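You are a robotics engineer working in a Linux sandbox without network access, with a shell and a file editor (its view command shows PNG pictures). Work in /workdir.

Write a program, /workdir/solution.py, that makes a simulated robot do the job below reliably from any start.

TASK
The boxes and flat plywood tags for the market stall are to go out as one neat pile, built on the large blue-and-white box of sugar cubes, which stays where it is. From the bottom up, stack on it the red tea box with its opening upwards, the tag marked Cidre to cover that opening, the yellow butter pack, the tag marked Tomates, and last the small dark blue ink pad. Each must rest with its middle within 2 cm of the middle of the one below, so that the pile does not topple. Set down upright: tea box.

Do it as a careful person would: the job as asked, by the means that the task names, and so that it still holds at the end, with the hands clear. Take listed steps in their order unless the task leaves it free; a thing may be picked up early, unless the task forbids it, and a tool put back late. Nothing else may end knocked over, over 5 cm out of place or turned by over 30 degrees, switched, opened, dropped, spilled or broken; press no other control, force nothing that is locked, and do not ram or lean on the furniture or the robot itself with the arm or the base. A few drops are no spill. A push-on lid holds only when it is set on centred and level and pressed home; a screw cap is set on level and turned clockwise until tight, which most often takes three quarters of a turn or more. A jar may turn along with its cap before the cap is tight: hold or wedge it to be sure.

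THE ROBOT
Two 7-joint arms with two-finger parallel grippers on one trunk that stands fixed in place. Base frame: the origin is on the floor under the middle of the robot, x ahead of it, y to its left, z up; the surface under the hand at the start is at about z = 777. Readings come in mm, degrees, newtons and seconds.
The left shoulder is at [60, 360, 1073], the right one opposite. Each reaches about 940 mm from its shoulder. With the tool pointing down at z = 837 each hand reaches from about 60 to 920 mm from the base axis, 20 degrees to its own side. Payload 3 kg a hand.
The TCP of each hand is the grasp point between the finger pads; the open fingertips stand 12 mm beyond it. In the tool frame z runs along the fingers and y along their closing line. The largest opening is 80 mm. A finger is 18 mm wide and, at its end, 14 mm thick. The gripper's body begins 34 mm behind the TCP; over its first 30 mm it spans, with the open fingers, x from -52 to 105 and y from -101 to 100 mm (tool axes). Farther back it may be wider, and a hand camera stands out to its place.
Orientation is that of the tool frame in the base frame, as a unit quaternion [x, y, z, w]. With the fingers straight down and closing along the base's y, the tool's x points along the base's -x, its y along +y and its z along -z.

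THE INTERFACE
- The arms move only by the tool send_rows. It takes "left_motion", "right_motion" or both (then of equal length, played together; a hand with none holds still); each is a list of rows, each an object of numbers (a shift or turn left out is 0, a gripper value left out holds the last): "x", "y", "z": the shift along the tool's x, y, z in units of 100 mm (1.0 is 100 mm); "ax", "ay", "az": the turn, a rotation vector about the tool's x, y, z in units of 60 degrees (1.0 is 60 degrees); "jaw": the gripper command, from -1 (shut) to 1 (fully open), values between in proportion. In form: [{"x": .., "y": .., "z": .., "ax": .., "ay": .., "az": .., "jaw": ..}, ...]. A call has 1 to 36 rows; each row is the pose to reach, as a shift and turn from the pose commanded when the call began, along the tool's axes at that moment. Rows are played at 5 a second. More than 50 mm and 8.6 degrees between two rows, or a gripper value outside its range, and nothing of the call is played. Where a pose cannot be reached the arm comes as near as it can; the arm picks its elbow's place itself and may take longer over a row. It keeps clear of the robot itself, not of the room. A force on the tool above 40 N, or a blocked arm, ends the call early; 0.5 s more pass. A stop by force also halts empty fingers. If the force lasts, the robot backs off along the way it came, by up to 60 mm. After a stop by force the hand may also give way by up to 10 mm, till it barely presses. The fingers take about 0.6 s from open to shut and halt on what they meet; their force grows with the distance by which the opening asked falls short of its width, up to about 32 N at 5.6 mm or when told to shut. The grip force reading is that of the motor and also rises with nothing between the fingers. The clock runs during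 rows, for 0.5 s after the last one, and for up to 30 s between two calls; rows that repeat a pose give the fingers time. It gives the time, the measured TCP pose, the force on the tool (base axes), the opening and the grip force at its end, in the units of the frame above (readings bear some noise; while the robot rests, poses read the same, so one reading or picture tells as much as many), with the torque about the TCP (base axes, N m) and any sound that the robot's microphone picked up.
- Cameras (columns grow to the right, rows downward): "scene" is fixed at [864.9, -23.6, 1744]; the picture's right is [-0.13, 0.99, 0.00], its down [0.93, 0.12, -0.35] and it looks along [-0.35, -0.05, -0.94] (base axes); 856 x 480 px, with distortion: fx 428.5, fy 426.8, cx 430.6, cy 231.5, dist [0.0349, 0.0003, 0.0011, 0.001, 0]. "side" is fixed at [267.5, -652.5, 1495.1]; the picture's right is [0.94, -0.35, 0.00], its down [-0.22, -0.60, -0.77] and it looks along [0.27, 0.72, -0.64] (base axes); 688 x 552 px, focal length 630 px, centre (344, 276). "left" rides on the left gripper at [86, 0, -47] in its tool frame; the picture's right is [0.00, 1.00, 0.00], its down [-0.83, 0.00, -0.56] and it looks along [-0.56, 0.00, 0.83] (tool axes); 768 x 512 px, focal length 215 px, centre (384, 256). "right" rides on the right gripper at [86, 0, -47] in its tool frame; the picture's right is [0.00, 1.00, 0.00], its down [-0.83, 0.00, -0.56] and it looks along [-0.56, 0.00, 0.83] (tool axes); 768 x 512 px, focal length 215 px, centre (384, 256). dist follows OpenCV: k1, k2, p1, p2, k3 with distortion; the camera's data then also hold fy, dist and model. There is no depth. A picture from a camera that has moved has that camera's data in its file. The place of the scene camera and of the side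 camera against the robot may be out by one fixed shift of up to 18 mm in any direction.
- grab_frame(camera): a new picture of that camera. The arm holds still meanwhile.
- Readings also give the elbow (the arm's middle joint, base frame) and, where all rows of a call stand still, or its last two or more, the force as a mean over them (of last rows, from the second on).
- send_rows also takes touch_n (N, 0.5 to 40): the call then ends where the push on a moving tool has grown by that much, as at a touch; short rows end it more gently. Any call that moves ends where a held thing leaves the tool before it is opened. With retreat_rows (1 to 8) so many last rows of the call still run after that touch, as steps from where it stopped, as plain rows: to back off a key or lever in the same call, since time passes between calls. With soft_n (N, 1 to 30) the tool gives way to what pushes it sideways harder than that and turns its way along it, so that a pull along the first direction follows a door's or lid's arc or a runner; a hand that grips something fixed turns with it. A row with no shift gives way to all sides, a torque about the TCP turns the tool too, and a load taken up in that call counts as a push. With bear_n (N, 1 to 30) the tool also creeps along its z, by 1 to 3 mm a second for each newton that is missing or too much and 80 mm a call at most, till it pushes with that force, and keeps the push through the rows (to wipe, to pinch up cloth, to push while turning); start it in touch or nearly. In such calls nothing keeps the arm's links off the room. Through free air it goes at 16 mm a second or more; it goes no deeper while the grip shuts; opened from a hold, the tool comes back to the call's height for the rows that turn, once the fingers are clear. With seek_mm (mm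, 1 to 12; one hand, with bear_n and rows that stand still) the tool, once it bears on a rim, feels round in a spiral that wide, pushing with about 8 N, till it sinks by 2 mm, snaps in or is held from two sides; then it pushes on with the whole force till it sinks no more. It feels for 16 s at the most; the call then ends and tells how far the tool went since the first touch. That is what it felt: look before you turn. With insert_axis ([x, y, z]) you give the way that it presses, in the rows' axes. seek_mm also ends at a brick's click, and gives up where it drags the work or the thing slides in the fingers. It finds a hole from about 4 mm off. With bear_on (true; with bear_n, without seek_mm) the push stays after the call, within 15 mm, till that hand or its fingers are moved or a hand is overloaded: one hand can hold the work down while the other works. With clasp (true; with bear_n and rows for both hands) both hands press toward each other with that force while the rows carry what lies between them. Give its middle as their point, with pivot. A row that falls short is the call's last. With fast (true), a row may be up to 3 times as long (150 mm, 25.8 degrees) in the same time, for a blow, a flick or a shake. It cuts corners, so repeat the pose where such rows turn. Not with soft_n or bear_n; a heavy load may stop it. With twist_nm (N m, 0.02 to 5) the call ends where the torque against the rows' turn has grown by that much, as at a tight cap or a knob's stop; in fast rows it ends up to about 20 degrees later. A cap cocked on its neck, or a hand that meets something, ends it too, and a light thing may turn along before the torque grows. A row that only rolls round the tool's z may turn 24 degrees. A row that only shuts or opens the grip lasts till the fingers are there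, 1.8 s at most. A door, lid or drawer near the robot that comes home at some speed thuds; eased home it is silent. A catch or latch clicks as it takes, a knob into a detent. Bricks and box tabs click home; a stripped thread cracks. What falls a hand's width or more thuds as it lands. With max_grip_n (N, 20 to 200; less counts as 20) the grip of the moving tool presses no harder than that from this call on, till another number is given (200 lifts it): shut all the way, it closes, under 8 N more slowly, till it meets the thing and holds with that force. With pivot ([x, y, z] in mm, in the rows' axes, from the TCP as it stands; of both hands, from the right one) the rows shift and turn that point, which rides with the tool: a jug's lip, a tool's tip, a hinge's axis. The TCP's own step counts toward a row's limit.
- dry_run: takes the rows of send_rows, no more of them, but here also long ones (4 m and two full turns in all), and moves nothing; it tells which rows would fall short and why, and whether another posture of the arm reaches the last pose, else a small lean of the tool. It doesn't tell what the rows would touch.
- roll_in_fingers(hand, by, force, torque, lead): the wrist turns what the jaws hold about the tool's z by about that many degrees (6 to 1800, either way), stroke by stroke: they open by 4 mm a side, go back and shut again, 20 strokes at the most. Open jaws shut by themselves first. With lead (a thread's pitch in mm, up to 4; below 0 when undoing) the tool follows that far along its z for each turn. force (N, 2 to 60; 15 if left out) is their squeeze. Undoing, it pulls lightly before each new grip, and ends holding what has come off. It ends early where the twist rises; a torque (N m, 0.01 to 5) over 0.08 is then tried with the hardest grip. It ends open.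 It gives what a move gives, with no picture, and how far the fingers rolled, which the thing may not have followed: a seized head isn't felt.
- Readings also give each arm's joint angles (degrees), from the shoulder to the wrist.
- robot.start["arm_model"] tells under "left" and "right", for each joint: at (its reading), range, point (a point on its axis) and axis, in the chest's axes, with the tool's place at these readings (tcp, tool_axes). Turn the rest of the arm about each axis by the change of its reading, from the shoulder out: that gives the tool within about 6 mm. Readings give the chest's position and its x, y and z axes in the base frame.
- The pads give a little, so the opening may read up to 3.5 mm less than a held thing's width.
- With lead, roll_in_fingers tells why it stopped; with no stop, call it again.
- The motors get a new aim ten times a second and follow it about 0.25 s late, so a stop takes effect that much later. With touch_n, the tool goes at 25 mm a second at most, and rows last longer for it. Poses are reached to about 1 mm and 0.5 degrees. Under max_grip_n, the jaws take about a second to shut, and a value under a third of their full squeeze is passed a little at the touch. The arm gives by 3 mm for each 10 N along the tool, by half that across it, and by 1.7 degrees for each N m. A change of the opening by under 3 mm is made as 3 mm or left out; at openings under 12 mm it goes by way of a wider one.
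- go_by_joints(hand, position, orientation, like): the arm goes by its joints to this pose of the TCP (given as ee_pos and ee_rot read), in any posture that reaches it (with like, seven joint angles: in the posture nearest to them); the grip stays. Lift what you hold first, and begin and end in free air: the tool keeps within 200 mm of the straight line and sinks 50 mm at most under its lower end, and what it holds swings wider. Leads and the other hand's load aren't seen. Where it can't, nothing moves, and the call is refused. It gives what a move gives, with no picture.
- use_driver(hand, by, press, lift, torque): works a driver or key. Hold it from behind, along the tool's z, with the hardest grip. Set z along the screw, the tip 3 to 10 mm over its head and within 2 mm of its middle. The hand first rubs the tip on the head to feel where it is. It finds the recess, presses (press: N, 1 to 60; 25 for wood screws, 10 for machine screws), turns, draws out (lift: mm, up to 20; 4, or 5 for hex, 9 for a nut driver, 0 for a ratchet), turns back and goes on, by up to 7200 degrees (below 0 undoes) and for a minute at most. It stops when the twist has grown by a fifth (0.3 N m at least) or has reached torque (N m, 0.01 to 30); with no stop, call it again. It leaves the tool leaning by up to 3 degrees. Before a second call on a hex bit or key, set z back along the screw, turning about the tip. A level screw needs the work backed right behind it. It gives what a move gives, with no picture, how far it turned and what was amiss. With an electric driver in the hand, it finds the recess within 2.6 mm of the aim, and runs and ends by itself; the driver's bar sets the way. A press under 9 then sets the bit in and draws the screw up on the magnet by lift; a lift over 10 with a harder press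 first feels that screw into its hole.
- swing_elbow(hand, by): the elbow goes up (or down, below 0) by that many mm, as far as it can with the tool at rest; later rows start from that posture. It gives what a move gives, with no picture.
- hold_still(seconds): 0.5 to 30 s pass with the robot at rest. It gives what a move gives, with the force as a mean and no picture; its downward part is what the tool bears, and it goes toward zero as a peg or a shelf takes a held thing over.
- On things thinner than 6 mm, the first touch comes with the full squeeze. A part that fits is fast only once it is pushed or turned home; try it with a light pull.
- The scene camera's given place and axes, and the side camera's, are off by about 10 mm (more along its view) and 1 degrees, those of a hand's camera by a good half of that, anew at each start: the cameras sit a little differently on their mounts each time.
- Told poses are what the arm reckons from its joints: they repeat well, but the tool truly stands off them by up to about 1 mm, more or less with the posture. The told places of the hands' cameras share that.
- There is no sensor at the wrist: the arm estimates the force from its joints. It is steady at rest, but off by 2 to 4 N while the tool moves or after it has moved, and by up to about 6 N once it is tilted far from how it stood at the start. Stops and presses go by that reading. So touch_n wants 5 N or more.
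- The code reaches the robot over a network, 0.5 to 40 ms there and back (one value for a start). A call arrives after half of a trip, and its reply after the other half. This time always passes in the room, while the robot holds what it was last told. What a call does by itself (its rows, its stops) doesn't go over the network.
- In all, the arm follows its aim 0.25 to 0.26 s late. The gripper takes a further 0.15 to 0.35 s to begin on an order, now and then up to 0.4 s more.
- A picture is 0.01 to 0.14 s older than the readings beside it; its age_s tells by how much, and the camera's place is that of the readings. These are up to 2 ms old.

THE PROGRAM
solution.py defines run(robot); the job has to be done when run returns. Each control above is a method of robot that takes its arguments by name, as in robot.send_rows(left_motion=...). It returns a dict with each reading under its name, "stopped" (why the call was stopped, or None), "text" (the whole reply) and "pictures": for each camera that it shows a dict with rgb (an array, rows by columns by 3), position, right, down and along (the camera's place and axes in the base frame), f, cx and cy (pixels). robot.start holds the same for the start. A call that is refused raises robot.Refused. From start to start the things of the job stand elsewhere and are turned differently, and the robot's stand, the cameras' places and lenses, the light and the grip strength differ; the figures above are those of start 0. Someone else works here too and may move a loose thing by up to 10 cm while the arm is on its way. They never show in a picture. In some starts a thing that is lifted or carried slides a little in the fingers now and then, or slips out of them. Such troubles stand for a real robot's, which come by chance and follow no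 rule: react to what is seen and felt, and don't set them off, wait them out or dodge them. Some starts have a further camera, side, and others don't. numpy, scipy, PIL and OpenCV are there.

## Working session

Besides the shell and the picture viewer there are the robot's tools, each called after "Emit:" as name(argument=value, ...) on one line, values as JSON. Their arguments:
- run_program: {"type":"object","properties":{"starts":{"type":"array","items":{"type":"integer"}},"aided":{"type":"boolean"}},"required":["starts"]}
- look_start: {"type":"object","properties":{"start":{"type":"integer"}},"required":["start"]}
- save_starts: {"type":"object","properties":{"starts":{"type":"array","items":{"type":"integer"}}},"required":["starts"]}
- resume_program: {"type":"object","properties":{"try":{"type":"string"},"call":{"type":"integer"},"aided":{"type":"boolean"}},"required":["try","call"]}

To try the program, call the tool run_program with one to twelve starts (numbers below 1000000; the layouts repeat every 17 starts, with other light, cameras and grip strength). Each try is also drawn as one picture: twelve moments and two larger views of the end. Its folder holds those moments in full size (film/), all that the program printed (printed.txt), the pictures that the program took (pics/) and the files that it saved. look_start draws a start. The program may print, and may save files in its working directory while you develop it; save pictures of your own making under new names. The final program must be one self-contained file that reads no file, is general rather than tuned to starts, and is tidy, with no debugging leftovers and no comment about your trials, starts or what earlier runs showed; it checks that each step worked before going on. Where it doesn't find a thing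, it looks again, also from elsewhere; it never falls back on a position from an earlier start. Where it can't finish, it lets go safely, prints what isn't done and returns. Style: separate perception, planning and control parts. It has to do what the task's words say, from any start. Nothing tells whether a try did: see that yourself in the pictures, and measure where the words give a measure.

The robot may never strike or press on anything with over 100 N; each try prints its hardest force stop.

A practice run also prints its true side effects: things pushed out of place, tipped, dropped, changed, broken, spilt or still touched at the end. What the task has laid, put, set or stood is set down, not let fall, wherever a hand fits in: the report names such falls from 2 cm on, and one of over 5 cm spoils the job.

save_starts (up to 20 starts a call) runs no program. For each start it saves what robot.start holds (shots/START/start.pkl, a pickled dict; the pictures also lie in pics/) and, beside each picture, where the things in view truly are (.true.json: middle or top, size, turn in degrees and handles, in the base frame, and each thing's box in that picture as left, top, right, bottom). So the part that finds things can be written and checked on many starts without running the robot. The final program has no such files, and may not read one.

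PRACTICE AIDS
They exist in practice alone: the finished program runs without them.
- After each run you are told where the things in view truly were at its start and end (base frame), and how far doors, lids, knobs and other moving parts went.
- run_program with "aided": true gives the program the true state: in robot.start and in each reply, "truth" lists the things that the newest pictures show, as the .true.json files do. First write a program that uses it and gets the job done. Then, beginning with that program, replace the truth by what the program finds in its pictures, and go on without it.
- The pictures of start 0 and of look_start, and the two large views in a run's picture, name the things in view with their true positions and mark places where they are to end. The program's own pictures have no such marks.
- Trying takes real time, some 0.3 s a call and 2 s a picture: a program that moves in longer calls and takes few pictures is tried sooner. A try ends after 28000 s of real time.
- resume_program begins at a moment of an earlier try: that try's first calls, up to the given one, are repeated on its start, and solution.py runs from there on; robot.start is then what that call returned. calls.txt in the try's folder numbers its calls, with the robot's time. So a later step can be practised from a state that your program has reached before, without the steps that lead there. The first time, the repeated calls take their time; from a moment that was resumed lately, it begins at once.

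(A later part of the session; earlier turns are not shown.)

```bash
cd /workdir && cat src/40_job.py
```

```text
class Job:
    """Looks, picks a move, makes it and checks it, until the pile stands."""

    def __init__(self, robot):
        self.arms = {side: Arm(robot, side) for side in SIDES}
        self.reaches = [arm.reach for arm in self.arms.values()]
        self.middle = rough_middle([arm.view_in(robot.start) for arm in self.arms.values()])
        self.scene = unexplored(self.middle)
        self.last_seen, self.missed, self.clutter_map = {}, {}, None

    def run(self):
        self.survey()
        for _ in range(MOST_MOVES):
            if not unstacked(self.scene):
                return
            self.attempt(self.choose(self.scene) or self.way_out())

    def finish(self):
        """Take the hands out of the way, and say how far the job has come."""
        for arm in self.arms.values():
            with contextlib.suppress(Setback):
                self.park(arm, [box.centre for box in self.scene.things.values()] + [self.middle])
        for name in self.scene.missing:
            print(f"The {name} was not found.")
        left_over = unstacked(self.scene, GREATEST_OFFSET)
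        print(f"Not stacked: {', '.join(left_over)}." if left_over else "The pile stands.")

    # Getting about

    def other(self, arm):
        return next(other for other in self.arms.values() if other is not arm)

    def travel(self, arm, goal, opening=None):
        route = plan_route(arm.reach, arm.aim, goal, self.scene, arm.load)
        arm.move(route, 40 if arm.load is None else 30, opening)

    def park(self, arm, work):
        pose = plan_parking(arm.reach, self.other(arm).reach, work)
        if pose_gap(pose, arm.aim)[0] > 10:
            self.travel(arm, pose)
            arm.lift_elbow()

    def make_room(self, arm, work):
        with contextlib.suppress(Setback):
            self.park(self.other(arm), [*work, arm.aim[:3, 3]])

    # Looking

    def look_around(self, arm, place, radii):
        """Views of a place from several sides; radii bound the hand's distance from its shoulder."""
        poses = plan_lookouts(arm.reach, place, self.scene, radii)
        self.make_room(arm, [pose[:3, 3] for pose in poses])
        views = []
        for pose in poses:
            if arm.can_follow(arm.reach.sweep(arm.aim, pose)):
                with contextlib.suppress(Setback):
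                    self.travel(arm, pose, FULL_OPENING)
                views.append(arm.look())
        return views

    def places_to_search(self, first):
        yield first
        for name in self.scene.missing:
            if name in self.last_seen and np.linalg.norm(self.last_seen[name].centre[:2] - first[:2]) > 80:
                yield self.last_seen[name].centre
        ahead = unit(self.middle)
        yield from self.middle + 200 * np.array([ahead[::-1] * (-1, 1), ahead[::-1] * (1, -1), ahead])

    def survey(self):
        """Calibrate the cameras, and map the counter and all that is on it."""
        calibrated = []
        for place in self.places_to_search(self.middle):
            views = [view for arm in self.arms.values() for view in self.look_around(arm, place, (450, 620))]
            with contextlib.suppress(Setback):
                counter = map_counter(views, place)
                self.scene = add_missing(views, self.scene.extended(counter.outline) if calibrated else counter, {})
                self.scene = self.scene.walled([reach.shoulder for reach in self.reaches])
                calibrated += views
            if not self.scene.missing:
                break
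        if not calibrated:
            raise Setback("the pictures show too little of the counter")
        self.clutter_map = ClutterMap(self.scene)
        self.map_clutter(calibrated)
        for place in plan_close_looks(self.scene):
            self.look_again(place)

    def map_clutter(self, views):
        self.clutter_map.add(views, self.scene)
        self.scene = replace(self.scene, clutter=self.clutter_map.points())

    def look_again(self, place):
        """Bring the scene round a place up to date, and search on until nothing is missing."""
        self.last_seen.update(self.scene.things)
        for spot in self.places_to_search(place):
            views = []
            for arm in sorted(self.arms.values(), key=lambda arm: arm.remoteness(spot)):
                views += self.look_around(arm, spot, (340, 750))
                if len(views) > 2:
                    self.scene = bring_up_to_date(views, self.scene, spot, self.last_seen)
                    if not self.scene.missing:
                        self.map_clutter(views)
                        return

    def measure(self, view, name, weight):
        """Correct a thing's place by a clear, close view of it."""
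        self.accept(name, recheck([view], self.scene, name), weight)

    def confirm(self, view, name, weight, *screens):
        """Make sure that a thing is still in its place, by a view that may show just a part of it."""
        known = self.scene.things[name]
        clue = Clue(view, known, [*self.scene.without(name).things.values(), *screens])
        self.accept(name, sight([clue], known, RESTING), weight)

    def accept(self, name, sighting, weight):
        """Move a thing that share of the way to a sighting, which has to bear the scene out."""
        known = self.scene.things[name]
        if sighting.merit > FAIR and max(pose_gap(known.pose, sighting.thing.pose)) < 9:
            self.scene = self.scene.with_thing(name, known.at(blend(known.pose, sighting.thing.pose, weight)))
        # A thing that was missed at this place before has since been found there from several sides.
        elif name not in self.missed or self.missed[name].offset_from(known) > 5:
            self.missed[name] = known
            raise Setback(f"the {name} does not show where it should be")

    # Handling

    def choose(self, scene):
        """The best move in a scene that the arm can make, or None."""
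        for move in plan_next(scene, self.reaches):
            arm = self.arms[move.side]
            self.make_room(arm, [move.start[:3, 3], move.end[:3, 3]])
            if arm.can_follow(move.course(arm.reach, arm.aim)):
                return move
        return None

    def way_out(self):
        """A move found by a fresh look or, at last, by leaving it to the hand to feel whether tall clutter is there."""
        next_thing = self.scene.things.get(unstacked(self.scene)[0])
        self.look_again(self.middle if next_thing is None else next_thing.centre)
        low = self.scene.clutter[self.scene.clutter[:, 2] < self.scene.floor + 25]
        move = self.choose(self.scene) or self.choose(replace(self.scene, clutter=low))
        if move is None:
            raise Setback("no move is left that would bring the pile on")
        return move

    def attempt(self, move):
        """Make a move and check its outcome; after a setback, get clear and see how things stand."""
        arm = self.arms[move.side]
        self.last_seen.update(self.scene.things)
        try:
            self.reach_for(arm, move)
            if move.pushing:
                self.push(arm, move)
            else:
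                self.carry(arm, move)
            self.measure(arm.look(), move.name, 0.6)
        except Setback as setback:
            print(f"Setback with the {move.name}: {setback}")
            mishaps = (move.start[:2, 3],) * (6 if isinstance(setback, Collision) else 1)
            self.scene = replace(self.scene, mishaps=self.scene.mishaps + mishaps)
            place = arm.pose[:3, 3]
            with contextlib.suppress(Setback):
                arm.withdraw()
            self.look_again(place)

    def reach_for(self, arm, move):
        """Bring the hand down beside a thing, going by close views of it."""
        known = self.scene.things[move.name]
        self.travel(arm, raised(move.start, HOVER + 35), move.opening)
        if abs(arm.opening - move.opening) > 3:
            arm.set_opening(move.opening)
        arm.descend(raised(move.start, HOVER))
        self.measure(arm.look(), move.name, 0.9)
        start = self.scene.things[move.name].levelled().pose @ np.linalg.inv(known.levelled().pose) @ move.start
        start[2, 3] = move.start[2, 3]
        arm.descend(raised(start, HOVER - 15))
        arm.descend(raised(start, 6 if is_thin(known) else 0))
        if is_thin(known) and arm.feel_toward(raised(start, -6), 0.9):
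            arm.skim(1.2 if move.pushing else 0.8)
        if not move.pushing:
            self.confirm(arm.look(), move.name, 0.0)

    def push(self, arm, move):
        """Push a thing with the fingers, no harder than it takes to slide it."""
        origin = arm.aim
        ways = [(pose - move.start)[:3, 3] for pose in (*move.via, move.end)]
        blocked = any(arm.feel_toward(shifted(origin, way), 5, force=8) for way in ways)
        arm.move([raised(shifted(arm.aim, -3 * unit(ways[0])), 3)])
        if blocked:
            raise Setback("the push met resistance")
        self.scene = outcome(self.scene, move)
        arm.withdraw()
        arm.set_opening(FULL_OPENING)

    def carry(self, arm, move):
        """Grip a thing and set it down at the move's goal or, failing that, where it was."""
        thing, origin = self.scene.things[move.name], arm.aim
        off_centre = np.linalg.norm(origin[:2, 3] - thing.centre[:2])
        arm.grip(thing, np.interp(off_centre, (12, 30), GRIP_FORCES[move.name]))
        self.scene = self.scene.without(move.name)
        goal = thing.at(move.goal).settled()
        try:
            arm.rise(headroom(thing) + 5, step=15)
            self.watch_load(arm)
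            self.travel(arm, raised(placing(move.end, arm.load, goal), headroom(thing)))
            view = self.watch_load(arm)
            if is_stacked(self.scene.with_thing(move.name, goal), move.name, NEAT_OFFSET):
                self.confirm(view, BELOW[move.name], 0.4, arm.held)
                goal = goal.at(pose_on(self.scene.things[BELOW[move.name]], goal, goal.yaw))
            early = arm.lower(plan_setting_down(self.scene, arm.reach, arm.aim, arm.load, goal))
        except Setback:
            if arm.holds():
                self.put_back(arm, origin)
            raise
        resting = level_pose(goal.centre, goal.yaw + wrap(tool_angles(arm.pose)[0] - goal.yaw, 90))
        self.scene = self.scene.with_thing(move.name, goal.at(raised(resting, np.clip(early + TOUCH_GIVE, 0, 2.5))))
        arm.withdraw()

    def watch_load(self, arm):
        """Feel and see whether the load has slid in the fingers; gives the view."""
        arm.squeeze()
        view = arm.look()
        arm.load = arm.load.at(np.linalg.inv(arm.pose) @ held_as_seen(view, arm.held, self.scene).pose)
        return view

    def put_back(self, arm, origin):
        with contextlib.suppress(Setback):
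            self.travel(arm, raised(origin, headroom(arm.load)))
        with contextlib.suppress(Setback):
            arm.feel_toward(raised(arm.aim, origin[2, 3] - arm.aim[2, 3]), 3)


def run(robot):
    job = Job(robot)
    try:
        job.run()
    except Setback as setback:
        print(f"Stopping: {setback}.")
    job.finish()
```

Emit:
run_program(starts=[122,123,124,125,126,127,128,129,130,131,132,133])

```text
start 122: the program ran to its end; ended at 348 s after 240 calls; force stops 0; side effects: none; picture: runs/024_start122/film.png
truly, at the start (base frame, mm): tea box middle [801.0, -101.0, 810.0], turned -47.0 degrees; sugar box middle [499.0, -184.0, 798.0], turned 68.0 degrees; plywood crate tag middle [437.0, -42.0, 772.0], turned -47.0 degrees; butter pack middle [636.0, -397.0, 791.0], turned -47.0 degrees; plywood crate tag middle [583.0, -22.0, 772.0], turned -47.0 degrees; ink pad middle [382.0, -298.0, 778.0], turned -47.0 degrees; sink light switch middle [718.0, -587.0, 1112.0], turned to -0.0 degrees (shut 0.0, open 50.0); brown door handle middle [567.0, -761.0, 1043.0], turned to -0.0 degrees (shut 0.0, open 35.0); clothes peg jaw middle [668.0, 29.0, 776.0], turned to -0.0 degrees (shut 0.0, open 17.0); clothes peg jaw middle [672.0, 90.0, 776.0], turned to -0.0 degrees (shut 0.0, open 17.0); clothes peg middle [675.0, 98.0, 776.0], turned -17.0 degrees; clothes peg middle [677.0, 32.0, 776.0], turned -67.0 degrees; ashtray middle [720.0, -530.0, 815.0], turned -47.0 degrees; clothes peg middle [697.0, -16.0, 776.0], turned 28.0 degrees; clothes peg jaw middle [700.0, -24.0, 776.0], turned to -0.0 degrees (shut 0.0, open 17.0)
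truly, at the end (base frame, mm): tea box middle [500.0, -184.0, 864.0], turned 67.0 degrees; sugar box middle [499.0, -184.0, 798.0], turned 68.0 degrees; plywood crate tag middle [499.0, -185.0, 904.0], turned -111.0 degrees; butter pack middle [499.0, -185.0, 926.0], turned 68.0 degrees; plywood crate tag middle [499.0, -185.0, 947.0], turned -112.0 degrees; ink pad middle [499.0, -186.0, 955.0], turned -112.0 degrees; brown door handle middle [567.0, -761.0, 1043.0], turned to -0.0 degrees (shut 0.0, open 35.0); sink light switch middle [718.0, -587.0, 1112.0], turned to -0.0 degrees (shut 0.0, open 50.0)
truly, parts that move: sink light switch turns from 0 (shut) to 50 (open) degrees: -0 at the start, -0 to -0 on the way, -0 at the end; brown door handle turns from 0 (shut) to 35 (open) degrees: -0 at the start, -0 to -0 on the way, -0 at the end; clothes peg jaw turns from 0 (shut) to 17 (open) degrees: -0 at the start, -0 to -0 on the way, -0 at the end; clothes peg jaw turns from 0 (shut) to 17 (open) degrees: -0 at the start, -0 to -0 on the way, -0 at the end; clothes peg jaw turns from 0 (shut) to 17 (open) degrees: -0 at the start, -0 to -0 on the way, -0 at the end; clothes peg jaw turns from 0 (shut) to 17 (open) degrees: -0 at the start, -0 to -0 on the way, -0 at the end; clothes peg jaw turns from 0 (shut) to 17 (open) degrees: -0 at the start, -0 to -0 on the way, -0 at the end; brown door turns from 0 (shut) to 92 (open) degrees: 0 at the start, 0 to 0 on the way, 0 at the end
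Setback with the ink pad: the ink pad does not show where it should be
The pile stands.

start 123: the program ran to its end; ended at 353 s after 355 calls; force stops 0; side effects: none; picture: runs/024_start123/film.png
truly, at the start (base frame, mm): tea box middle [630.0, 1026.0, 825.0], turned 5.0 degrees; sugar box middle [574.0, 597.0, 813.0], turned 106.0 degrees; plywood crate tag middle [344.0, 479.0, 787.0], turned 5.0 degrees; butter pack middle [474.0, 386.0, 806.0], turned 5.0 degrees; plywood crate tag middle [377.0, 652.0, 787.0], turned 5.0 degrees; ink pad middle [346.0, 382.0, 793.0], turned 5.0 degrees; clothes peg middle [341.0, 892.0, 791.0], turned 35.0 degrees; clothes peg jaw middle [345.0, 884.0, 791.0], turned to -0.0 degrees (shut 0.0, open 17.0); clothes peg jaw middle [390.0, 843.0, 791.0], turned to -0.0 degrees (shut 0.0, open 17.0); clothes peg middle [393.0, 851.0, 791.0], turned -15.0 degrees; clothes peg jaw middle [401.0, 928.0, 791.0], turned to -0.0 degrees (shut 0.0, open 17.0); clothes peg middle [399.0, 937.0, 791.0], turned 15.0 degrees
truly, at the end (base frame, mm): tea box middle [574.0, 595.0, 879.0], turned -74.0 degrees; sugar box middle [574.0, 597.0, 813.0], turned 106.0 degrees; plywood crate tag middle [574.0, 598.0, 919.0], turned 107.0 degrees; butter pack middle [574.0, 597.0, 941.0], turned 107.0 degrees; plywood crate tag middle [571.0, 596.0, 962.0], turned -69.0 degrees; ink pad middle [571.0, 599.0, 970.0], turned 111.0 degrees; clothes peg jaw middle [345.0, 884.0, 791.0], turned to -0.0 degrees (shut 0.0, open 17.0); clothes peg middle [341.0, 892.0, 791.0], turned 35.0 degrees; clothes peg jaw middle [390.0, 843.0, 791.0], turned to -0.0 degrees (shut 0.0, open 17.0); clothes peg middle [393.0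, 851.0, 791.0], turned -15.0 degrees
truly, parts that move: clothes peg jaw turns from 0 (shut) to 17 (open) degrees: -0 at the start, -0 to -0 on the way, -0 at the end; clothes peg jaw turns from 0 (shut) to 17 (open) degrees: -0 at the start, -0 to -0 on the way, -0 at the end; clothes peg jaw turns from 0 (shut) to 17 (open) degrees: -0 at the start, -0 to -0 on the way, -0 at the end; sink light switch turns from 0 (shut) to 50 (open) degrees: -0 at the start, -0 to -0 on the way, -0 at the end; clothes peg jaw turns from 0 (shut) to 17 (open) degrees: -0 at the start, -0 to -0 on the way, -0 at the end; clothes peg jaw turns from 0 (shut) to 17 (open) degrees: -0 at the start, -0 to -0 on the way, -0 at the end
Setback with the ink pad: the ink pad does not show where it should be
The pile stands.

start 124: the program ran to its end; ended at 408 s after 283 calls; force stops 0; side effects: none; picture: runs/024_start124/film.png
truly, at the start (base frame, mm): tea box middle [880.0, -11.0, 823.0], turned -46.0 degrees; sugar box middle [703.0, -43.0, 811.0], turned -15.0 degrees; plywood crate tag middle [464.0, -10.0, 786.0], turned -46.0 degrees; butter pack middle [473.0, -276.0, 804.0], turned -46.0 degrees; plywood crate tag middle [533.0, 32.0, 786.0], turned -46.0 degrees; ink pad middle [466.0, -130.0, 791.0], turned -46.0 degrees; clothes peg jaw middle [706.0, 208.0, 789.0], turned to -0.0 degrees (shut 0.0, open 17.0); clothes peg middle [715.0, 211.0, 789.0], turned -66.0 degrees; clothes peg jaw middle [709.0, 269.0, 789.0], turned to -0.0 degrees (shut 0.0, open 17.0); clothes peg middle [713.0, 277.0, 789.0], turned -16.0 degrees; clothes peg middle [735.0, 163.0, 789.0], turned 29.0 degrees; clothes peg jaw middle [739.0, 155.0, 789.0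], turned to -0.0 degrees (shut 0.0, open 17.0); sink light switch middle [733.0, -484.0, 1125.0], turned to -0.0 degrees (shut 0.0, open 50.0); clothes peg jaw middle [779.0, 254.0, 789.0], turned to -0.0 degrees (shut 0.0, open 17.0); clothes peg middle [785.0, 261.0, 789.0], turned -36.0 degrees; brown door handle middle [583.0, -660.0, 1056.0], turned to -0.0 degrees (shut 0.0, open 35.0)
truly, at the end (base frame, mm): tea box middle [704.0, -43.0, 877.0], turned -14.0 degrees; sugar box middle [703.0, -43.0, 811.0], turned -15.0 degrees; plywood crate tag middle [703.0, -43.0, 918.0], turned -14.0 degrees; butter pack middle [701.0, -43.0, 939.0], turned -15.0 degrees; plywood crate tag middle [701.0, -43.0, 960.0], turned -15.0 degrees; ink pad middle [701.0, -44.0, 969.0], turned -14.0 degrees; sink light switch middle [733.0, -484.0, 1125.0], turned to -0.0 degrees (shut 0.0, open 50.0); brown door handle middle [583.0, -660.0, 1056.0], turned to -0.0 degrees (shut 0.0, open 35.0)
truly, parts that move: clothes peg jaw turns from 0 (shut) to 17 (open) degrees: -0 at the start, -0 to -0 on the way, -0 at the end; clothes peg jaw turns from 0 (shut) to 17 (open) degrees: -0 at the start, -0 to -0 on the way, -0 at the end; clothes peg jaw turns from 0 (shut) to 17 (open) degrees: -0 at the start, -0 to -0 on the way, -0 at the end; sink light switch turns from 0 (shut) to 50 (open) degrees: -0 at the start, -0 to -0 on the way, -0 at the end; clothes peg jaw turns from 0 (shut) to 17 (open) degrees: -0 at the start, -0 to -0 on the way, -0 at the end; brown door handle turns from 0 (shut) to 35 (open) degrees: -0 at the start, -0 to -0 on the way, -0 at the end
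Setback with the tea box: stopped in row 1 (left hand): the held thing left the tool; the commanded pose is now the measured one
Setback with the tea box: there is nothing between the fingers
Setback with the tea box: stopped in row 2 (left hand): the held thing left the tool; the commanded pose is now the measured one
The pile stands.

start 125: the program ran to its end; ended at 426 s after 248 calls; force stops 0; side effects: none; picture: runs/024_start125/film.png
truly, at the start (base frame, mm): tea box middle [740.0, 121.0, 810.0], turned -42.0 degrees; sugar box middle [789.0, -92.0, 798.0], turned -130.0 degrees; plywood crate tag middle [570.0, -2.0, 773.0], turned -42.0 degrees; butter pack middle [664.0, -156.0, 791.0], turned -42.0 degrees; plywood crate tag middle [627.0, 78.0, 773.0], turned -42.0 degrees; ink pad middle [534.0, -58.0, 778.0], turned -42.0 degrees; sink light switch middle [884.0, -405.0, 1112.0], turned to -0.0 degrees (shut 0.0, open 50.0); brown door handle middle [747.0, -591.0, 1043.0], turned to -0.0 degrees (shut 0.0, open 35.0); clothes peg jaw middle [787.0, 303.0, 776.0], turned to -0.0 degrees (shut 0.0, open 17.0); clothes peg middle [795.0, 307.0, 776.0], turned -62.0 degrees; clothes peg jaw middle [786.0, 364.0, 776.0], turned to -0.0 degrees (shut 0.0, open 17.0); clothes peg middle [818.0, 261.0, 776.0], turned 33.0 degrees; clothes peg jaw middle [822.0, 253.0, 776.0], turned to -0.0 degrees (shut 0.0, open 17.0); clothes peg middle [788.0, 373.0, 776.0], turned -12.0 degrees; ashtray middle [880.0, -349.0, 815.0], turned -42.0 degrees; clothes peg jaw middle [856.0, 354.0, 776.0], turned to -0.0 degrees (shut 0.0, open 17.0)
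truly, at the end (base frame, mm): tea box middle [787.0, -92.0, 864.0], turned 5.0 degrees; sugar box middle [789.0, -92.0, 798.0], turned -130.0 degrees; plywood crate tag middle [788.0, -94.0, 904.0], turned 4.0 degrees; butter pack middle [786.0, -94.0, 926.0], turned 4.0 degrees; plywood crate tag middle [787.0, -95.0, 947.0], turned 4.0 degrees; ink pad middle [787.0, -95.0, 956.0], turned 4.0 degrees; brown door handle middle [747.0, -591.0, 1043.0], turned to -0.0 degrees (shut 0.0, open 35.0)
truly, parts that move: sink light switch turns from 0 (shut) to 50 (open) degrees: -0 at the start, -0 to -0 on the way, -0 at the end; brown door handle turns from 0 (shut) to 35 (open) degrees: -0 at the start, -0 to -0 on the way, -0 at the end; clothes peg jaw turns from 0 (shut) to 17 (open) degrees: -0 at the start, -0 to -0 on the way, -0 at the end; clothes peg jaw turns from 0 (shut) to 17 (open) degrees: -0 at the start, -0 to -0 on the way, -0 at the end; clothes peg jaw turns from 0 (shut) to 17 (open) degrees: -0 at the start, -0 to -0 on the way, -0 at the end; clothes peg jaw turns from 0 (shut) to 17 (open) degrees: -0 at the start, -0 to -0 on the way, -0 at the end; clothes peg jaw turns from 0 (shut) to 17 (open) degrees: -0 at the start, -0 to -0 on the way, -0 at the end; brown door turns from 0 (shut) to 92 (open) degrees: 0 at the start, 0 to 0 on the way, 0 at the end
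Setback with the butter pack: stopped in row 5 (right hand): the held thing left the tool; the commanded pose is now the measured one
Setback with the ink pad: the ink pad does not show where it should be
The pile stands.

start 126: the program ran to its end; ended at 455 s after 319 calls; force stops 0; side effects: none; picture: runs/024_start126/film.png
truly, at the start (base frame, mm): tea box middle [875.0, 115.0, 808.0], turned -40.0 degrees; sugar box middle [714.0, -79.0, 796.0], turned -34.0 degrees; plywood crate tag middle [665.0, 168.0, 770.0], turned -40.0 degrees; butter pack middle [700.0, -253.0, 789.0], turned -40.0 degrees; plywood crate tag middle [552.0, 211.0, 770.0], turned -40.0 degrees; ink pad middle [576.0, -132.0, 776.0], turned -40.0 degrees; ashtray middle [780.0, -369.0, 813.0], turned -40.0 degrees; clothes peg jaw middle [733.0, 262.0, 774.0], turned to -0.0 degrees (shut 0.0, open 17.0); clothes peg middle [742.0, 266.0, 774.0], turned -60.0 degrees; clothes peg jaw middle [731.0, 323.0, 774.0], turned to -0.0 degrees (shut 0.0, open 17.0); clothes peg middle [767.0, 221.0, 774.0], turned 35.0 degrees; clothes peg middle [733.0, 332.0, 774.0], turned -10.0 degrees; clothes peg jaw middle [772.0, 213.0, 774.0], turned to -0.0 degrees (shut 0.0, open 17.0); clothes peg jaw middle [801.0, 316.0, 774.0], turned to -0.0 degrees (shut 0.0, open 17.0); clothes peg middle [806.0, 323.0, 774.0], turned -30.0 degrees; date stamp middle [881.0, -86.0, 805.0], turned -40.0 degrees
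truly, at the end (base frame, mm): tea box middle [714.0, -80.0, 862.0], turned -35.0 degrees; sugar box middle [714.0, -79.0, 796.0], turned -34.0 degrees; plywood crate tag middle [712.0, -79.0, 902.0], turned -34.0 degrees; butter pack middle [711.0, -78.0, 924.0], turned -34.0 degrees; plywood crate tag middle [712.0, -78.0, 945.0], turned -34.0 degrees; ink pad middle [712.0, -78.0, 954.0], turned -34.0 degrees; brown door handle middle [654.0, -615.0, 1041.0], turned to -0.0 degrees (shut 0.0, open 35.0); sink light switch middle [785.0, -425.0, 1110.0], turned to -0.0 degrees (shut 0.0, open 50.0)
truly, parts that move: clothes peg jaw turns from 0 (shut) to 17 (open) degrees: -0 at the start, -0 to -0 on the way, -0 at the end; clothes peg jaw turns from 0 (shut) to 17 (open) degrees: -0 at the start, -0 to -0 on the way, -0 at the end; clothes peg jaw turns from 0 (shut) to 17 (open) degrees: -0 at the start, -0 to -0 on the way, -0 at the end; clothes peg jaw turns from 0 (shut) to 17 (open) degrees: -0 at the start, -0 to -0 on the way, -0 at the end; clothes peg jaw turns from 0 (shut) to 17 (open) degrees: -0 at the start, -0 to -0 on the way, -0 at the end; brown door turns from 0 (shut) to 92 (open) degrees: 0 at the start, 0 to 0 on the way, 0 at the end; brown door handle turns from 0 (shut) to 35 (open) degrees: -0 at the start, -0 to -0 on the way, -0 at the end; sink light switch turns from 0 (shut) to 50 (open) degrees: -0 at the start, -0 to -0 on the way, -0 at the end
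Setback with the ink pad: the ink pad does not show where it should be
Setback with the tea box: stopped in row 5 (left hand): the held thing left the tool; the commanded pose is now the measured one
Setback with the tag Cidre: stopped in row 5 (left hand): the held thing left the tool; the commanded pose is now the measured one
Setback with the tag Cidre: stopped in row 4 (right hand): the held thing left the tool; the commanded pose is now the measured one
The pile stands.

start 127: the program ran to its end; ended at 270 s after 207 calls; force stops 0; side effects: none; picture: runs/024_start127/film.png
truly, at the start (base frame, mm): tea box middle [830.0, -184.0, 809.0], turned -45.0 degrees; sugar box middle [613.0, -199.0, 797.0], turned 41.0 degrees; plywood crate tag middle [592.0, 34.0, 771.0], turned -45.0 degrees; butter pack middle [504.0, -421.0, 790.0], turned -45.0 degrees; plywood crate tag middle [524.0, -86.0, 771.0], turned -45.0 degrees; ink pad middle [301.0, -99.0, 777.0], turned -45.0 degrees; brown door handle middle [550.0, -717.0, 1041.0], turned to -0.0 degrees (shut 0.0, open 35.0); clothes peg jaw middle [660.0, 107.0, 775.0], turned to -0.0 degrees (shut 0.0, open 17.0); clothes peg middle [668.0, 110.0, 775.0], turned -65.0 degrees; clothes peg middle [690.0, 63.0, 775.0], turned 30.0 degrees; clothes peg jaw middle [694.0, 55.0, 775.0], turned to -0.0 degrees (shut 0.0, open 17.0); clothes peg jaw middle [662.0, 168.0, 775.0], turned to -0.0 degrees (shut 0.0, open 17.0); clothes peg middle [665.0, 176.0, 775.0], turned -15.0 degrees; clothes peg jaw middle [732.0, 155.0, 775.0], turned to -0.0 degrees (shut 0.0, open 17.0); clothes peg middle [737.0, 162.0, 775.0], turned -35.0 degrees; ashtray middle [696.0, -482.0, 814.0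], turned -45.0 degrees
truly, at the end (base frame, mm): tea box middle [615.0, -198.0, 863.0], turned 41.0 degrees; sugar box middle [613.0, -199.0, 797.0], turned 41.0 degrees; plywood crate tag middle [613.0, -197.0, 903.0], turned 41.0 degrees; butter pack middle [612.0, -199.0, 924.0], turned 41.0 degrees; plywood crate tag middle [613.0, -198.0, 946.0], turned 41.0 degrees; ink pad middle [613.0, -198.0, 954.0], turned -138.0 degrees; sink light switch middle [696.0, -538.0, 1111.0], turned to -0.0 degrees (shut 0.0, open 50.0); brown door handle middle [550.0, -717.0, 1041.0], turned to -0.0 degrees (shut 0.0, open 35.0)
truly, parts that move: brown door handle turns from 0 (shut) to 35 (open) degrees: -0 at the start, -0 to -0 on the way, -0 at the end; clothes peg jaw turns from 0 (shut) to 17 (open) degrees: -0 at the start, -0 to -0 on the way, -0 at the end; clothes peg jaw turns from 0 (shut) to 17 (open) degrees: -0 at the start, -0 to -0 on the way, -0 at the end; clothes peg jaw turns from 0 (shut) to 17 (open) degrees: -0 at the start, -0 to -0 on the way, -0 at the end; clothes peg jaw turns from 0 (shut) to 17 (open) degrees: -0 at the start, -0 to -0 on the way, -0 at the end; sink light switch turns from 0 (shut) to 50 (open) degrees: -0 at the start, -0 to -0 on the way, -0 at the end
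The pile stands.

start 128: the program ran to its end; ended at 340 s after 258 calls; force stops 0; side effects: none; picture: runs/024_start128/film.png
truly, at the start (base frame, mm): tea box middle [698.0, 653.0, 825.0], turned -4.0 degrees; sugar box middle [658.0, 318.0, 813.0], turned 44.0 degrees; plywood crate tag middle [409.0, 331.0, 788.0], turned -4.0 degrees; butter pack middle [635.0, 152.0, 806.0], turned -4.0 degrees; plywood crate tag middle [455.0, 468.0, 788.0], turned -4.0 degrees; ink pad middle [446.0, 214.0, 793.0], turned -4.0 degrees; clothes peg middle [439.0, 631.0, 791.0], turned 26.0 degrees; clothes peg jaw middle [442.0, 623.0, 791.0], turned to -0.0 degrees (shut 0.0, open 17.0); clothes peg middle [503.0, 668.0, 791.0], turned 6.0 degrees; clothes peg jaw middle [503.0, 659.0, 791.0], turned to -0.0 degrees (shut 0.0, open 17.0); clothes peg middle [485.0, 584.0, 791.0], turned -24.0 degrees; clothes peg jaw middle [480.0, 576.0, 791.0], turned to -0.0 degrees (shut 0.0, open 17.0)
truly, at the end (base frame, mm): tea box middle [660.0, 321.0, 879.0], turned 44.0 degrees; sugar box middle [658.0, 318.0, 813.0], turned 44.0 degrees; plywood crate tag middle [659.0, 320.0, 919.0], turned 44.0 degrees; butter pack middle [658.0, 319.0, 941.0], turned 43.0 degrees; plywood crate tag middle [657.0, 319.0, 962.0], turned 43.0 degrees; ink pad middle [656.0, 319.0, 971.0], turned 42.0 degrees; clothes peg middle [439.0, 631.0, 791.0], turned 26.0 degrees; clothes peg jaw middle [442.0, 623.0, 791.0], turned to -0.0 degrees (shut 0.0, open 17.0); clothes peg jaw middle [480.0, 576.0, 791.0], turned to -0.0 degrees (shut 0.0, open 17.0); clothes peg middle [485.0, 584.0, 791.0], turned -24.0 degrees; clothes peg jaw middle [503.0, 659.0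, 791.0], turned to -0.0 degrees (shut 0.0, open 17.0); clothes peg middle [503.0, 668.0, 791.0], turned 6.0 degrees; clothes peg middle [532.0, 561.0, 791.0], turned 71.0 degrees; clothes peg jaw middle [540.0, 558.0, 791.0], turned to -0.0 degrees (shut 0.0, open 17.0)
truly, parts that move: clothes peg jaw turns from 0 (shut) to 17 (open) degrees: -0 at the start, -0 to -0 on the way, -0 at the end; clothes peg jaw turns from 0 (shut) to 17 (open) degrees: -0 at the start, -0 to -0 on the way, -0 at the end; clothes peg jaw turns from 0 (shut) to 17 (open) degrees: -0 at the start, -0 to -0 on the way, -0 at the end; clothes peg jaw turns from 0 (shut) to 17 (open) degrees: -0 at the start, -0 to -0 on the way, -0 at the end; clothes peg jaw turns from 0 (shut) to 17 (open) degrees: -0 at the start, -0 to -0 on the way, -0 at the end; brown door handle turns from 0 (shut) to 35 (open) degrees: -0 at the start, -0 to -0 on the way, -0 at the end
Setback with the butter pack: the hand met something on its way down
Setback with the tag Tomates: stopped in row 9 (left hand): the held thing left the tool; the commanded pose is now the measured one
The pile stands.

start 129: the program ran to its end; ended at 278 s after 226 calls; force stops 0; side effects: none; picture: runs/024_start129/film.png
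truly, at the start (base frame, mm): tea box middle [737.0, 637.0, 825.0], turned -3.0 degrees; sugar box middle [488.0, 439.0, 813.0], turned 132.0 degrees; plywood crate tag middle [341.0, 196.0, 787.0], turned -3.0 degrees; butter pack middle [690.0, 284.0, 806.0], turned -3.0 degrees; plywood crate tag middle [534.0, 643.0, 787.0], turned -3.0 degrees; ink pad middle [595.0, 210.0, 793.0], turned -3.0 degrees; clothes peg jaw middle [487.0, 725.0, 791.0], turned to -0.0 degrees (shut 0.0, open 17.0); clothes peg middle [479.0, 729.0, 791.0], turned 72.0 degrees; clothes peg jaw middle [427.0, 743.0, 791.0], turned to -0.0 degrees (shut 0.0, open 17.0); sink light switch middle [873.0, 118.0, 1127.0], turned to -0.0 degrees (shut 0.0, open 50.0); clothes peg middle [431.0, 751.0, 791.0], turned -23.0 degrees; ashtray middle [835.0, 160.0, 830.0], turned -3.0 degrees; date stamp middle [753.0, 551.0, 822.0], turned -3.0 degrees; brown door handle middle [882.0, -113.0, 1058.0], turned to -0.0 degrees (shut 0.0, open 35.0); clothes peg jaw middle [388.0, 790.0, 791.0], turned to -0.0 degrees (shut 0.0, open 17.0); clothes peg middle [385.0, 799.0, 791.0], turned 27.0 degrees
truly, at the end (base frame, mm): tea box middle [487.0, 437.0, 879.0], turned -48.0 degrees; sugar box middle [488.0, 439.0, 813.0], turned 132.0 degrees; plywood crate tag middle [487.0, 437.0, 919.0], turned -48.0 degrees; butter pack middle [485.0, 439.0, 941.0], turned -48.0 degrees; plywood crate tag middle [486.0, 438.0, 962.0], turned -48.0 degrees; ink pad middle [487.0, 438.0, 970.0], turned -48.0 degrees; clothes peg jaw middle [388.0, 790.0, 791.0], turned to -0.0 degrees (shut 0.0, open 17.0); clothes peg middle [385.0, 799.0, 791.0], turned 27.0 degrees; clothes peg jaw middle [427.0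, 743.0, 791.0], turned to -0.0 degrees (shut 0.0, open 17.0); clothes peg middle [431.0, 751.0, 791.0], turned -23.0 degrees; clothes peg middle [479.0, 729.0, 791.0], turned 72.0 degrees; clothes peg jaw middle [487.0, 725.0, 791.0], turned to -0.0 degrees (shut 0.0, open 17.0); clothes peg jaw middle [449.0, 826.0, 791.0], turned to -0.0 degrees (shut 0.0, open 17.0); clothes peg middle [449.0, 835.0, 791.0], turned 7.0 degrees
truly, parts that move: clothes peg jaw turns from 0 (shut) to 17 (open) degrees: -0 at the start, -0 to -0 on the way, -0 at the end; clothes peg jaw turns from 0 (shut) to 17 (open) degrees: -0 at the start, -0 to -0 on the way, -0 at the end; sink light switch turns from 0 (shut) to 50 (open) degrees: -0 at the start, -0 to -0 on the way, -0 at the end; brown door handle turns from 0 (shut) to 35 (open) degrees: -0 at the start, -0 to -0 on the way, -0 at the end; clothes peg jaw turns from 0 (shut) to 17 (open) degrees: -0 at the start, -0 to -0 on the way, -0 at the end; clothes peg jaw turns from 0 (shut) to 17 (open) degrees: -0 at the start, -0 to -0 on the way, -0 at the end
The pile stands.

start 130: the program ran to its end; ended at 283 s after 222 calls; force stops 0; side effects: none; picture: runs/024_start130/film.png
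truly, at the start (base frame, mm): tea box middle [727.0, 734.0, 808.0], turned -5.0 degrees; sugar box middle [645.0, 289.0, 796.0], turned 3.0 degrees; plywood crate tag middle [390.0, 216.0, 771.0], turned -5.0 degrees; butter pack middle [543.0, 144.0, 789.0], turned -5.0 degrees; plywood crate tag middle [375.0, 356.0, 771.0], turned -5.0 degrees; ink pad middle [427.0, 132.0, 776.0], turned -5.0 degrees; brown door handle middle [898.0, -74.0, 1041.0], turned to -0.0 degrees (shut 0.0, open 35.0); sink light switch middle [896.0, 157.0, 1110.0], turned to -0.0 degrees (shut 0.0, open 50.0); clothes peg jaw middle [453.0, 600.0, 774.0], turned to -0.0 degrees (shut 0.0, open 17.0); clothes peg middle [458.0, 608.0, 774.0], turned -25.0 degrees; clothes peg middle [504.0, 584.0, 774.0], turned 70.0 degrees; clothes peg jaw middle [513.0, 581.0, 774.0], turned to -0.0 degrees (shut 0.0, open 17.0); clothes peg jaw middle [416.0, 649.0, 774.0], turned to -0.0 degrees (shut 0.0, open 17.0); clothes peg middle [413.0, 657.0, 774.0], turned 25.0 degrees; ashtray middle [860.0, 201.0, 813.0], turned -5.0 degrees; clothes peg jaw middle [478.0, 683.0, 774.0], turned to -0.0 degrees (shut 0.0, open 17.0)
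truly, at the end (base frame, mm): tea box middle [646.0, 290.0, 862.0], turned 2.0 degrees; sugar box middle [645.0, 289.0, 796.0], turned 3.0 degrees; plywood crate tag middle [645.0, 290.0, 903.0], turned 4.0 degrees; butter pack middle [645.0, 290.0, 924.0], turned 3.0 degrees; plywood crate tag middle [646.0, 290.0, 945.0], turned 3.0 degrees; ink pad middle [647.0, 283.0, 954.0], turned 4.0 degrees; clothes peg middle [413.0, 657.0, 774.0], turned 25.0 degrees; clothes peg jaw middle [416.0, 649.0, 774.0], turned to -0.0 degrees (shut 0.0, open 17.0); clothes peg jaw middle [453.0, 600.0, 774.0], turned to -0.0 degrees (shut 0.0, open 17.0); clothes peg middle [458.0, 608.0, 774.0], turned -25.0 degrees; clothes peg jaw middle [478.0, 683.0, 774.0], turned to -0.0 degrees (shut 0.0, open 17.0); clothes peg middle [478.0, 692.0, 774.0], turned 5.0 degrees
truly, parts that move: brown door handle turns from 0 (shut) to 35 (open) degrees: -0 at the start, -0 to -0 on the way, -0 at the end; sink light switch turns from 0 (shut) to 50 (open) degrees: -0 at the start, -0 to -0 on the way, -0 at the end; clothes peg jaw turns from 0 (shut) to 17 (open) degrees: -0 at the start, -0 to -0 on the way, -0 at the end; clothes peg jaw turns from 0 (shut) to 17 (open) degrees: -0 at the start, -0 to -0 on the way, -0 at the end; clothes peg jaw turns from 0 (shut) to 17 (open) degrees: -0 at the start, -0 to -0 on the way, -0 at the end; clothes peg jaw turns from 0 (shut) to 17 (open) degrees: -0 at the start, -0 to -0 on the way, -0 at the end; clothes peg jaw turns from 0 (shut) to 17 (open) degrees: -0 at the start, -0 to -0 on the way, -0 at the end
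Setback with the butter pack: stopped in row 3 (left hand): the held thing left the tool; the commanded pose is now the measured one
The pile stands.

start 131: the program ran to its end; ended at 458 s after 333 calls; force stops 0; side effects: none; picture: runs/024_start131/film.png
truly, at the start (base frame, mm): tea box middle [574.0, 822.0, 827.0], turned 6.0 degrees; sugar box middle [537.0, 370.0, 815.0], turned -7.0 degrees; plywood crate tag middle [271.0, 221.0, 789.0], turned 6.0 degrees; butter pack middle [574.0, 233.0, 808.0], turned 6.0 degrees; plywood crate tag middle [334.0, 493.0, 789.0], turned 6.0 degrees; ink pad middle [246.0, 299.0, 795.0], turned 6.0 degrees; clothes peg jaw middle [370.0, 631.0, 793.0], turned to -0.0 degrees (shut 0.0, open 17.0); clothes peg middle [361.0, 633.0, 793.0], turned 80.0 degrees; clothes peg jaw middle [308.0, 639.0, 793.0], turned to -0.0 degrees (shut 0.0, open 17.0); clothes peg middle [311.0, 648.0, 793.0], turned -14.0 degrees; date stamp middle [660.0, 500.0, 824.0], turned 6.0 degrees; clothes peg jaw middle [262.0, 679.0, 793.0], turned to -0.0 degrees (shut 0.0, open 17.0); clothes peg middle [258.0, 687.0, 793.0], turned 35.0 degrees; clothes peg jaw middle [317.0, 725.0, 793.0], turned to -0.0 degrees (shut 0.0, open 17.0); clothes peg middle [315.0, 734.0, 793.0], turned 15.0 degrees; brown door handle middle [872.0, 52.0, 1060.0], turned to -0.0 degrees (shut 0.0, open 35.0)
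truly, at the end (base frame, mm): tea box middle [539.0, 371.0, 881.0], turned -7.0 degrees; sugar box middle [537.0, 370.0, 815.0], turned -7.0 degrees; plywood crate tag middle [537.0, 372.0, 921.0], turned -6.0 degrees; butter pack middle [538.0, 380.0, 943.0], turned -6.0 degrees; plywood crate tag middle [541.0, 375.0, 964.0], turned -6.0 degrees; ink pad middle [540.0, 375.0, 972.0], turned -6.0 degrees; clothes peg middle [258.0, 687.0, 793.0], turned 35.0 degrees; clothes peg jaw middle [262.0, 679.0, 793.0], turned to -0.0 degrees (shut 0.0, open 17.0); clothes peg middle [311.0, 648.0, 793.0], turned -14.0 degrees; clothes peg jaw middle [308.0, 639.0, 793.0], turned to -0.0 degrees (shut 0.0, open 17.0); clothes peg middle [315.0, 734.0, 793.0], turned 15.0 degrees; clothes peg jaw middle [317.0, 725.0, 793.0], turned to -0.0 degrees (shut 0.0, open 17.0); clothes peg middle [361.0, 633.0, 793.0], turned 80.0 degrees; clothes peg jaw middle [370.0, 631.0, 793.0], turned to -0.0 degrees (shut 0.0, open 17.0)
truly, parts that move: clothes peg jaw turns from 0 (shut) to 17 (open) degrees: -0 at the start, -0 to -0 on the way, -0 at the end; clothes peg jaw turns from 0 (shut) to 17 (open) degrees: -0 at the start, -0 to -0 on the way, -0 at the end; clothes peg jaw turns from 0 (shut) to 17 (open) degrees: -0 at the start, -0 to -0 on the way, -0 at the end; clothes peg jaw turns from 0 (shut) to 17 (open) degrees: -0 at the start, -0 to -0 on the way, -0 at the end; brown door handle turns from 0 (shut) to 35 (open) degrees: -0 at the start, -0 to -0 on the way, -0 at the end; sink light switch turns from 0 (shut) to 50 (open) degrees: -0 at the start, -0 to -0 on the way, -0 at the end; clothes peg jaw turns from 0 (shut) to 17 (open) degrees: -0 at the start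, -0 to -0 on the way, -0 at the end
Setback with the tea box: stopped in row 1 (left hand): the held thing left the tool; the commanded pose is now the measured one
Setback with the tea box: stopped in row 6 (left hand): the held thing left the tool; the commanded pose is now the measured one
Setback with the tag Tomates: stopped in row 12 (left hand): the held thing left the tool; the commanded pose is now the measured one
The pile stands.

start 132: the program ran to its end; ended at 282 s after 234 calls; force stops 0; side effects: none; picture: runs/024_start132/film.png
truly, at the start (base frame, mm): tea box middle [692.0, 658.0, 813.0], turned -1.0 degrees; sugar box middle [665.0, 521.0, 801.0], turned 173.0 degrees; plywood crate tag middle [370.0, 371.0, 775.0], turned -1.0 degrees; butter pack middle [655.0, 194.0, 794.0], turned -1.0 degrees; plywood crate tag middle [449.0, 451.0, 775.0], turned -1.0 degrees; ink pad middle [294.0, 158.0, 781.0], turned -1.0 degrees; clothes peg middle [394.0, 631.0, 779.0], turned 29.0 degrees; clothes peg jaw middle [398.0, 623.0, 779.0], turned to -0.0 degrees (shut 0.0, open 17.0); clothes peg middle [457.0, 670.0, 779.0], turned 9.0 degrees; clothes peg jaw middle [458.0, 661.0, 779.0], turned to -0.0 degrees (shut 0.0, open 17.0); clothes peg middle [443.0, 585.0, 779.0], turned -21.0 degrees; clothes peg jaw middle [439.0, 577.0, 779.0], turned to -0.0 degrees (shut 0.0, open 17.0)
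truly, at the end (base frame, mm): tea box middle [666.0, 519.0, 867.0], turned -8.0 degrees; sugar box middle [665.0, 521.0, 801.0], turned 173.0 degrees; plywood crate tag middle [667.0, 520.0, 907.0], turned -8.0 degrees; butter pack middle [665.0, 520.0, 928.0], turned -8.0 degrees; plywood crate tag middle [665.0, 521.0, 950.0], turned -8.0 degrees; ink pad middle [663.0, 521.0, 958.0], turned -8.0 degrees; clothes peg middle [394.0, 631.0, 779.0], turned 29.0 degrees; clothes peg jaw middle [398.0, 623.0, 779.0], turned to -0.0 degrees (shut 0.0, open 17.0); clothes peg middle [443.0, 585.0, 779.0], turned -21.0 degrees; clothes peg jaw middle [439.0, 577.0, 779.0], turned to -0.0 degrees (shut 0.0, open 17.0); clothes peg middle [457.0, 670.0, 779.0], turned 9.0 degrees; clothes peg jaw middle [458.0, 661.0, 779.0], turned to -0.0 degrees (shut 0.0, open 17.0); clothes peg middle [490.0, 566.0, 779.0], turned 74.0 degrees
truly, parts that move: clothes peg jaw turns from 0 (shut) to 17 (open) degrees: -0 at the start, -0 to -0 on the way, -0 at the end; clothes peg jaw turns from 0 (shut) to 17 (open) degrees: -0 at the start, -0 to -0 on the way, -0 at the end; clothes peg jaw turns from 0 (shut) to 17 (open) degrees: -0 at the start, -0 to -0 on the way, -0 at the end; clothes peg jaw turns from 0 (shut) to 17 (open) degrees: -0 at the start, -0 to -0 on the way, -0 at the end; clothes peg jaw turns from 0 (shut) to 17 (open) degrees: -0 at the start, -0 to -0 on the way, -0 at the end
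Setback with the tea box: the tea box does not show where it should be
The pile stands.

start 133: the program ran to its end; ended at 328 s after 255 calls; force stops 0; side effects: none; picture: runs/024_start133/film.png
truly, at the start (base frame, mm): tea box middle [844.0, 120.0, 824.0], turned -38.0 degrees; sugar box middle [694.0, -169.0, 812.0], turned 150.0 degrees; plywood crate tag middle [463.0, -112.0, 787.0], turned -38.0 degrees; butter pack middle [705.0, -322.0, 805.0], turned -38.0 degrees; plywood crate tag middle [578.0, 20.0, 787.0], turned -38.0 degrees; ink pad middle [548.0, -276.0, 792.0], turned -38.0 degrees; clothes peg jaw middle [687.0, 235.0, 790.0], turned to -0.0 degrees (shut 0.0, open 17.0); clothes peg middle [689.0, 244.0, 790.0], turned -8.0 degrees; clothes peg jaw middle [692.0, 175.0, 790.0], turned to -0.0 degrees (shut 0.0, open 17.0); clothes peg middle [700.0, 179.0, 790.0], turned -58.0 degrees; clothes peg jaw middle [757.0, 230.0, 790.0], turned to -0.0 degrees (shut 0.0, open 17.0); clothes peg middle [762.0, 238.0, 790.0], turned -28.0 degrees; clothes peg middle [727.0, 134.0, 790.0], turned 37.0 degrees; clothes peg jaw middle [732.0, 127.0, 790.0], turned to -0.0 degrees (shut 0.0, open 17.0); sink light switch middle [813.0, -451.0, 1127.0], turned to -0.0 degrees (shut 0.0, open 50.0); brown door handle middle [689.0, -646.0, 1057.0], turned to -0.0 degrees (shut 0.0, open 35.0)
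truly, at the end (base frame, mm): tea box middle [694.0, -168.0, 878.0], turned -31.0 degrees; sugar box middle [694.0, -169.0, 812.0], turned 150.0 degrees; plywood crate tag middle [695.0, -168.0, 919.0], turned -30.0 degrees; butter pack middle [693.0, -167.0, 940.0], turned -30.0 degrees; plywood crate tag middle [693.0, -167.0, 962.0], turned 150.0 degrees; ink pad middle [692.0, -167.0, 970.0], turned -30.0 degrees; brown door handle middle [689.0, -646.0, 1057.0], turned to -0.0 degrees (shut 0.0, open 35.0); brown door middle [498.0, -889.0, 1019.0], turned to 0.0 degrees (shut 0.0, open 92.0)
truly, parts that move: clothes peg jaw turns from 0 (shut) to 17 (open) degrees: -0 at the start, -0 to -0 on the way, -0 at the end; clothes peg jaw turns from 0 (shut) to 17 (open) degrees: -0 at the start, -0 to -0 on the way, -0 at the end; clothes peg jaw turns from 0 (shut) to 17 (open) degrees: -0 at the start, -0 to -0 on the way, -0 at the end; clothes peg jaw turns from 0 (shut) to 17 (open) degrees: -0 at the start, -0 to -0 on the way, -0 at the end; sink light switch turns from 0 (shut) to 50 (open) degrees: -0 at the start, -0 to -0 on the way, -0 at the end; brown door handle turns from 0 (shut) to 35 (open) degrees: -0 at the start, -0 to -0 on the way, -0 at the end; brown door turns from 0 (shut) to 92 (open) degrees: 0 at the start, 0 to 0 on the way, 0 at the end; clothes peg jaw turns from 0 (shut) to 17 (open) degrees: -0 at the start, -0 to -0 on the way, -0 at the end
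Setback with the butter pack: the butter pack does not show where it should be
Setback with the tag Tomates: stopped in row 12 (right hand): the held thing left the tool; the commanded pose is now the measured one
The pile stands.
```

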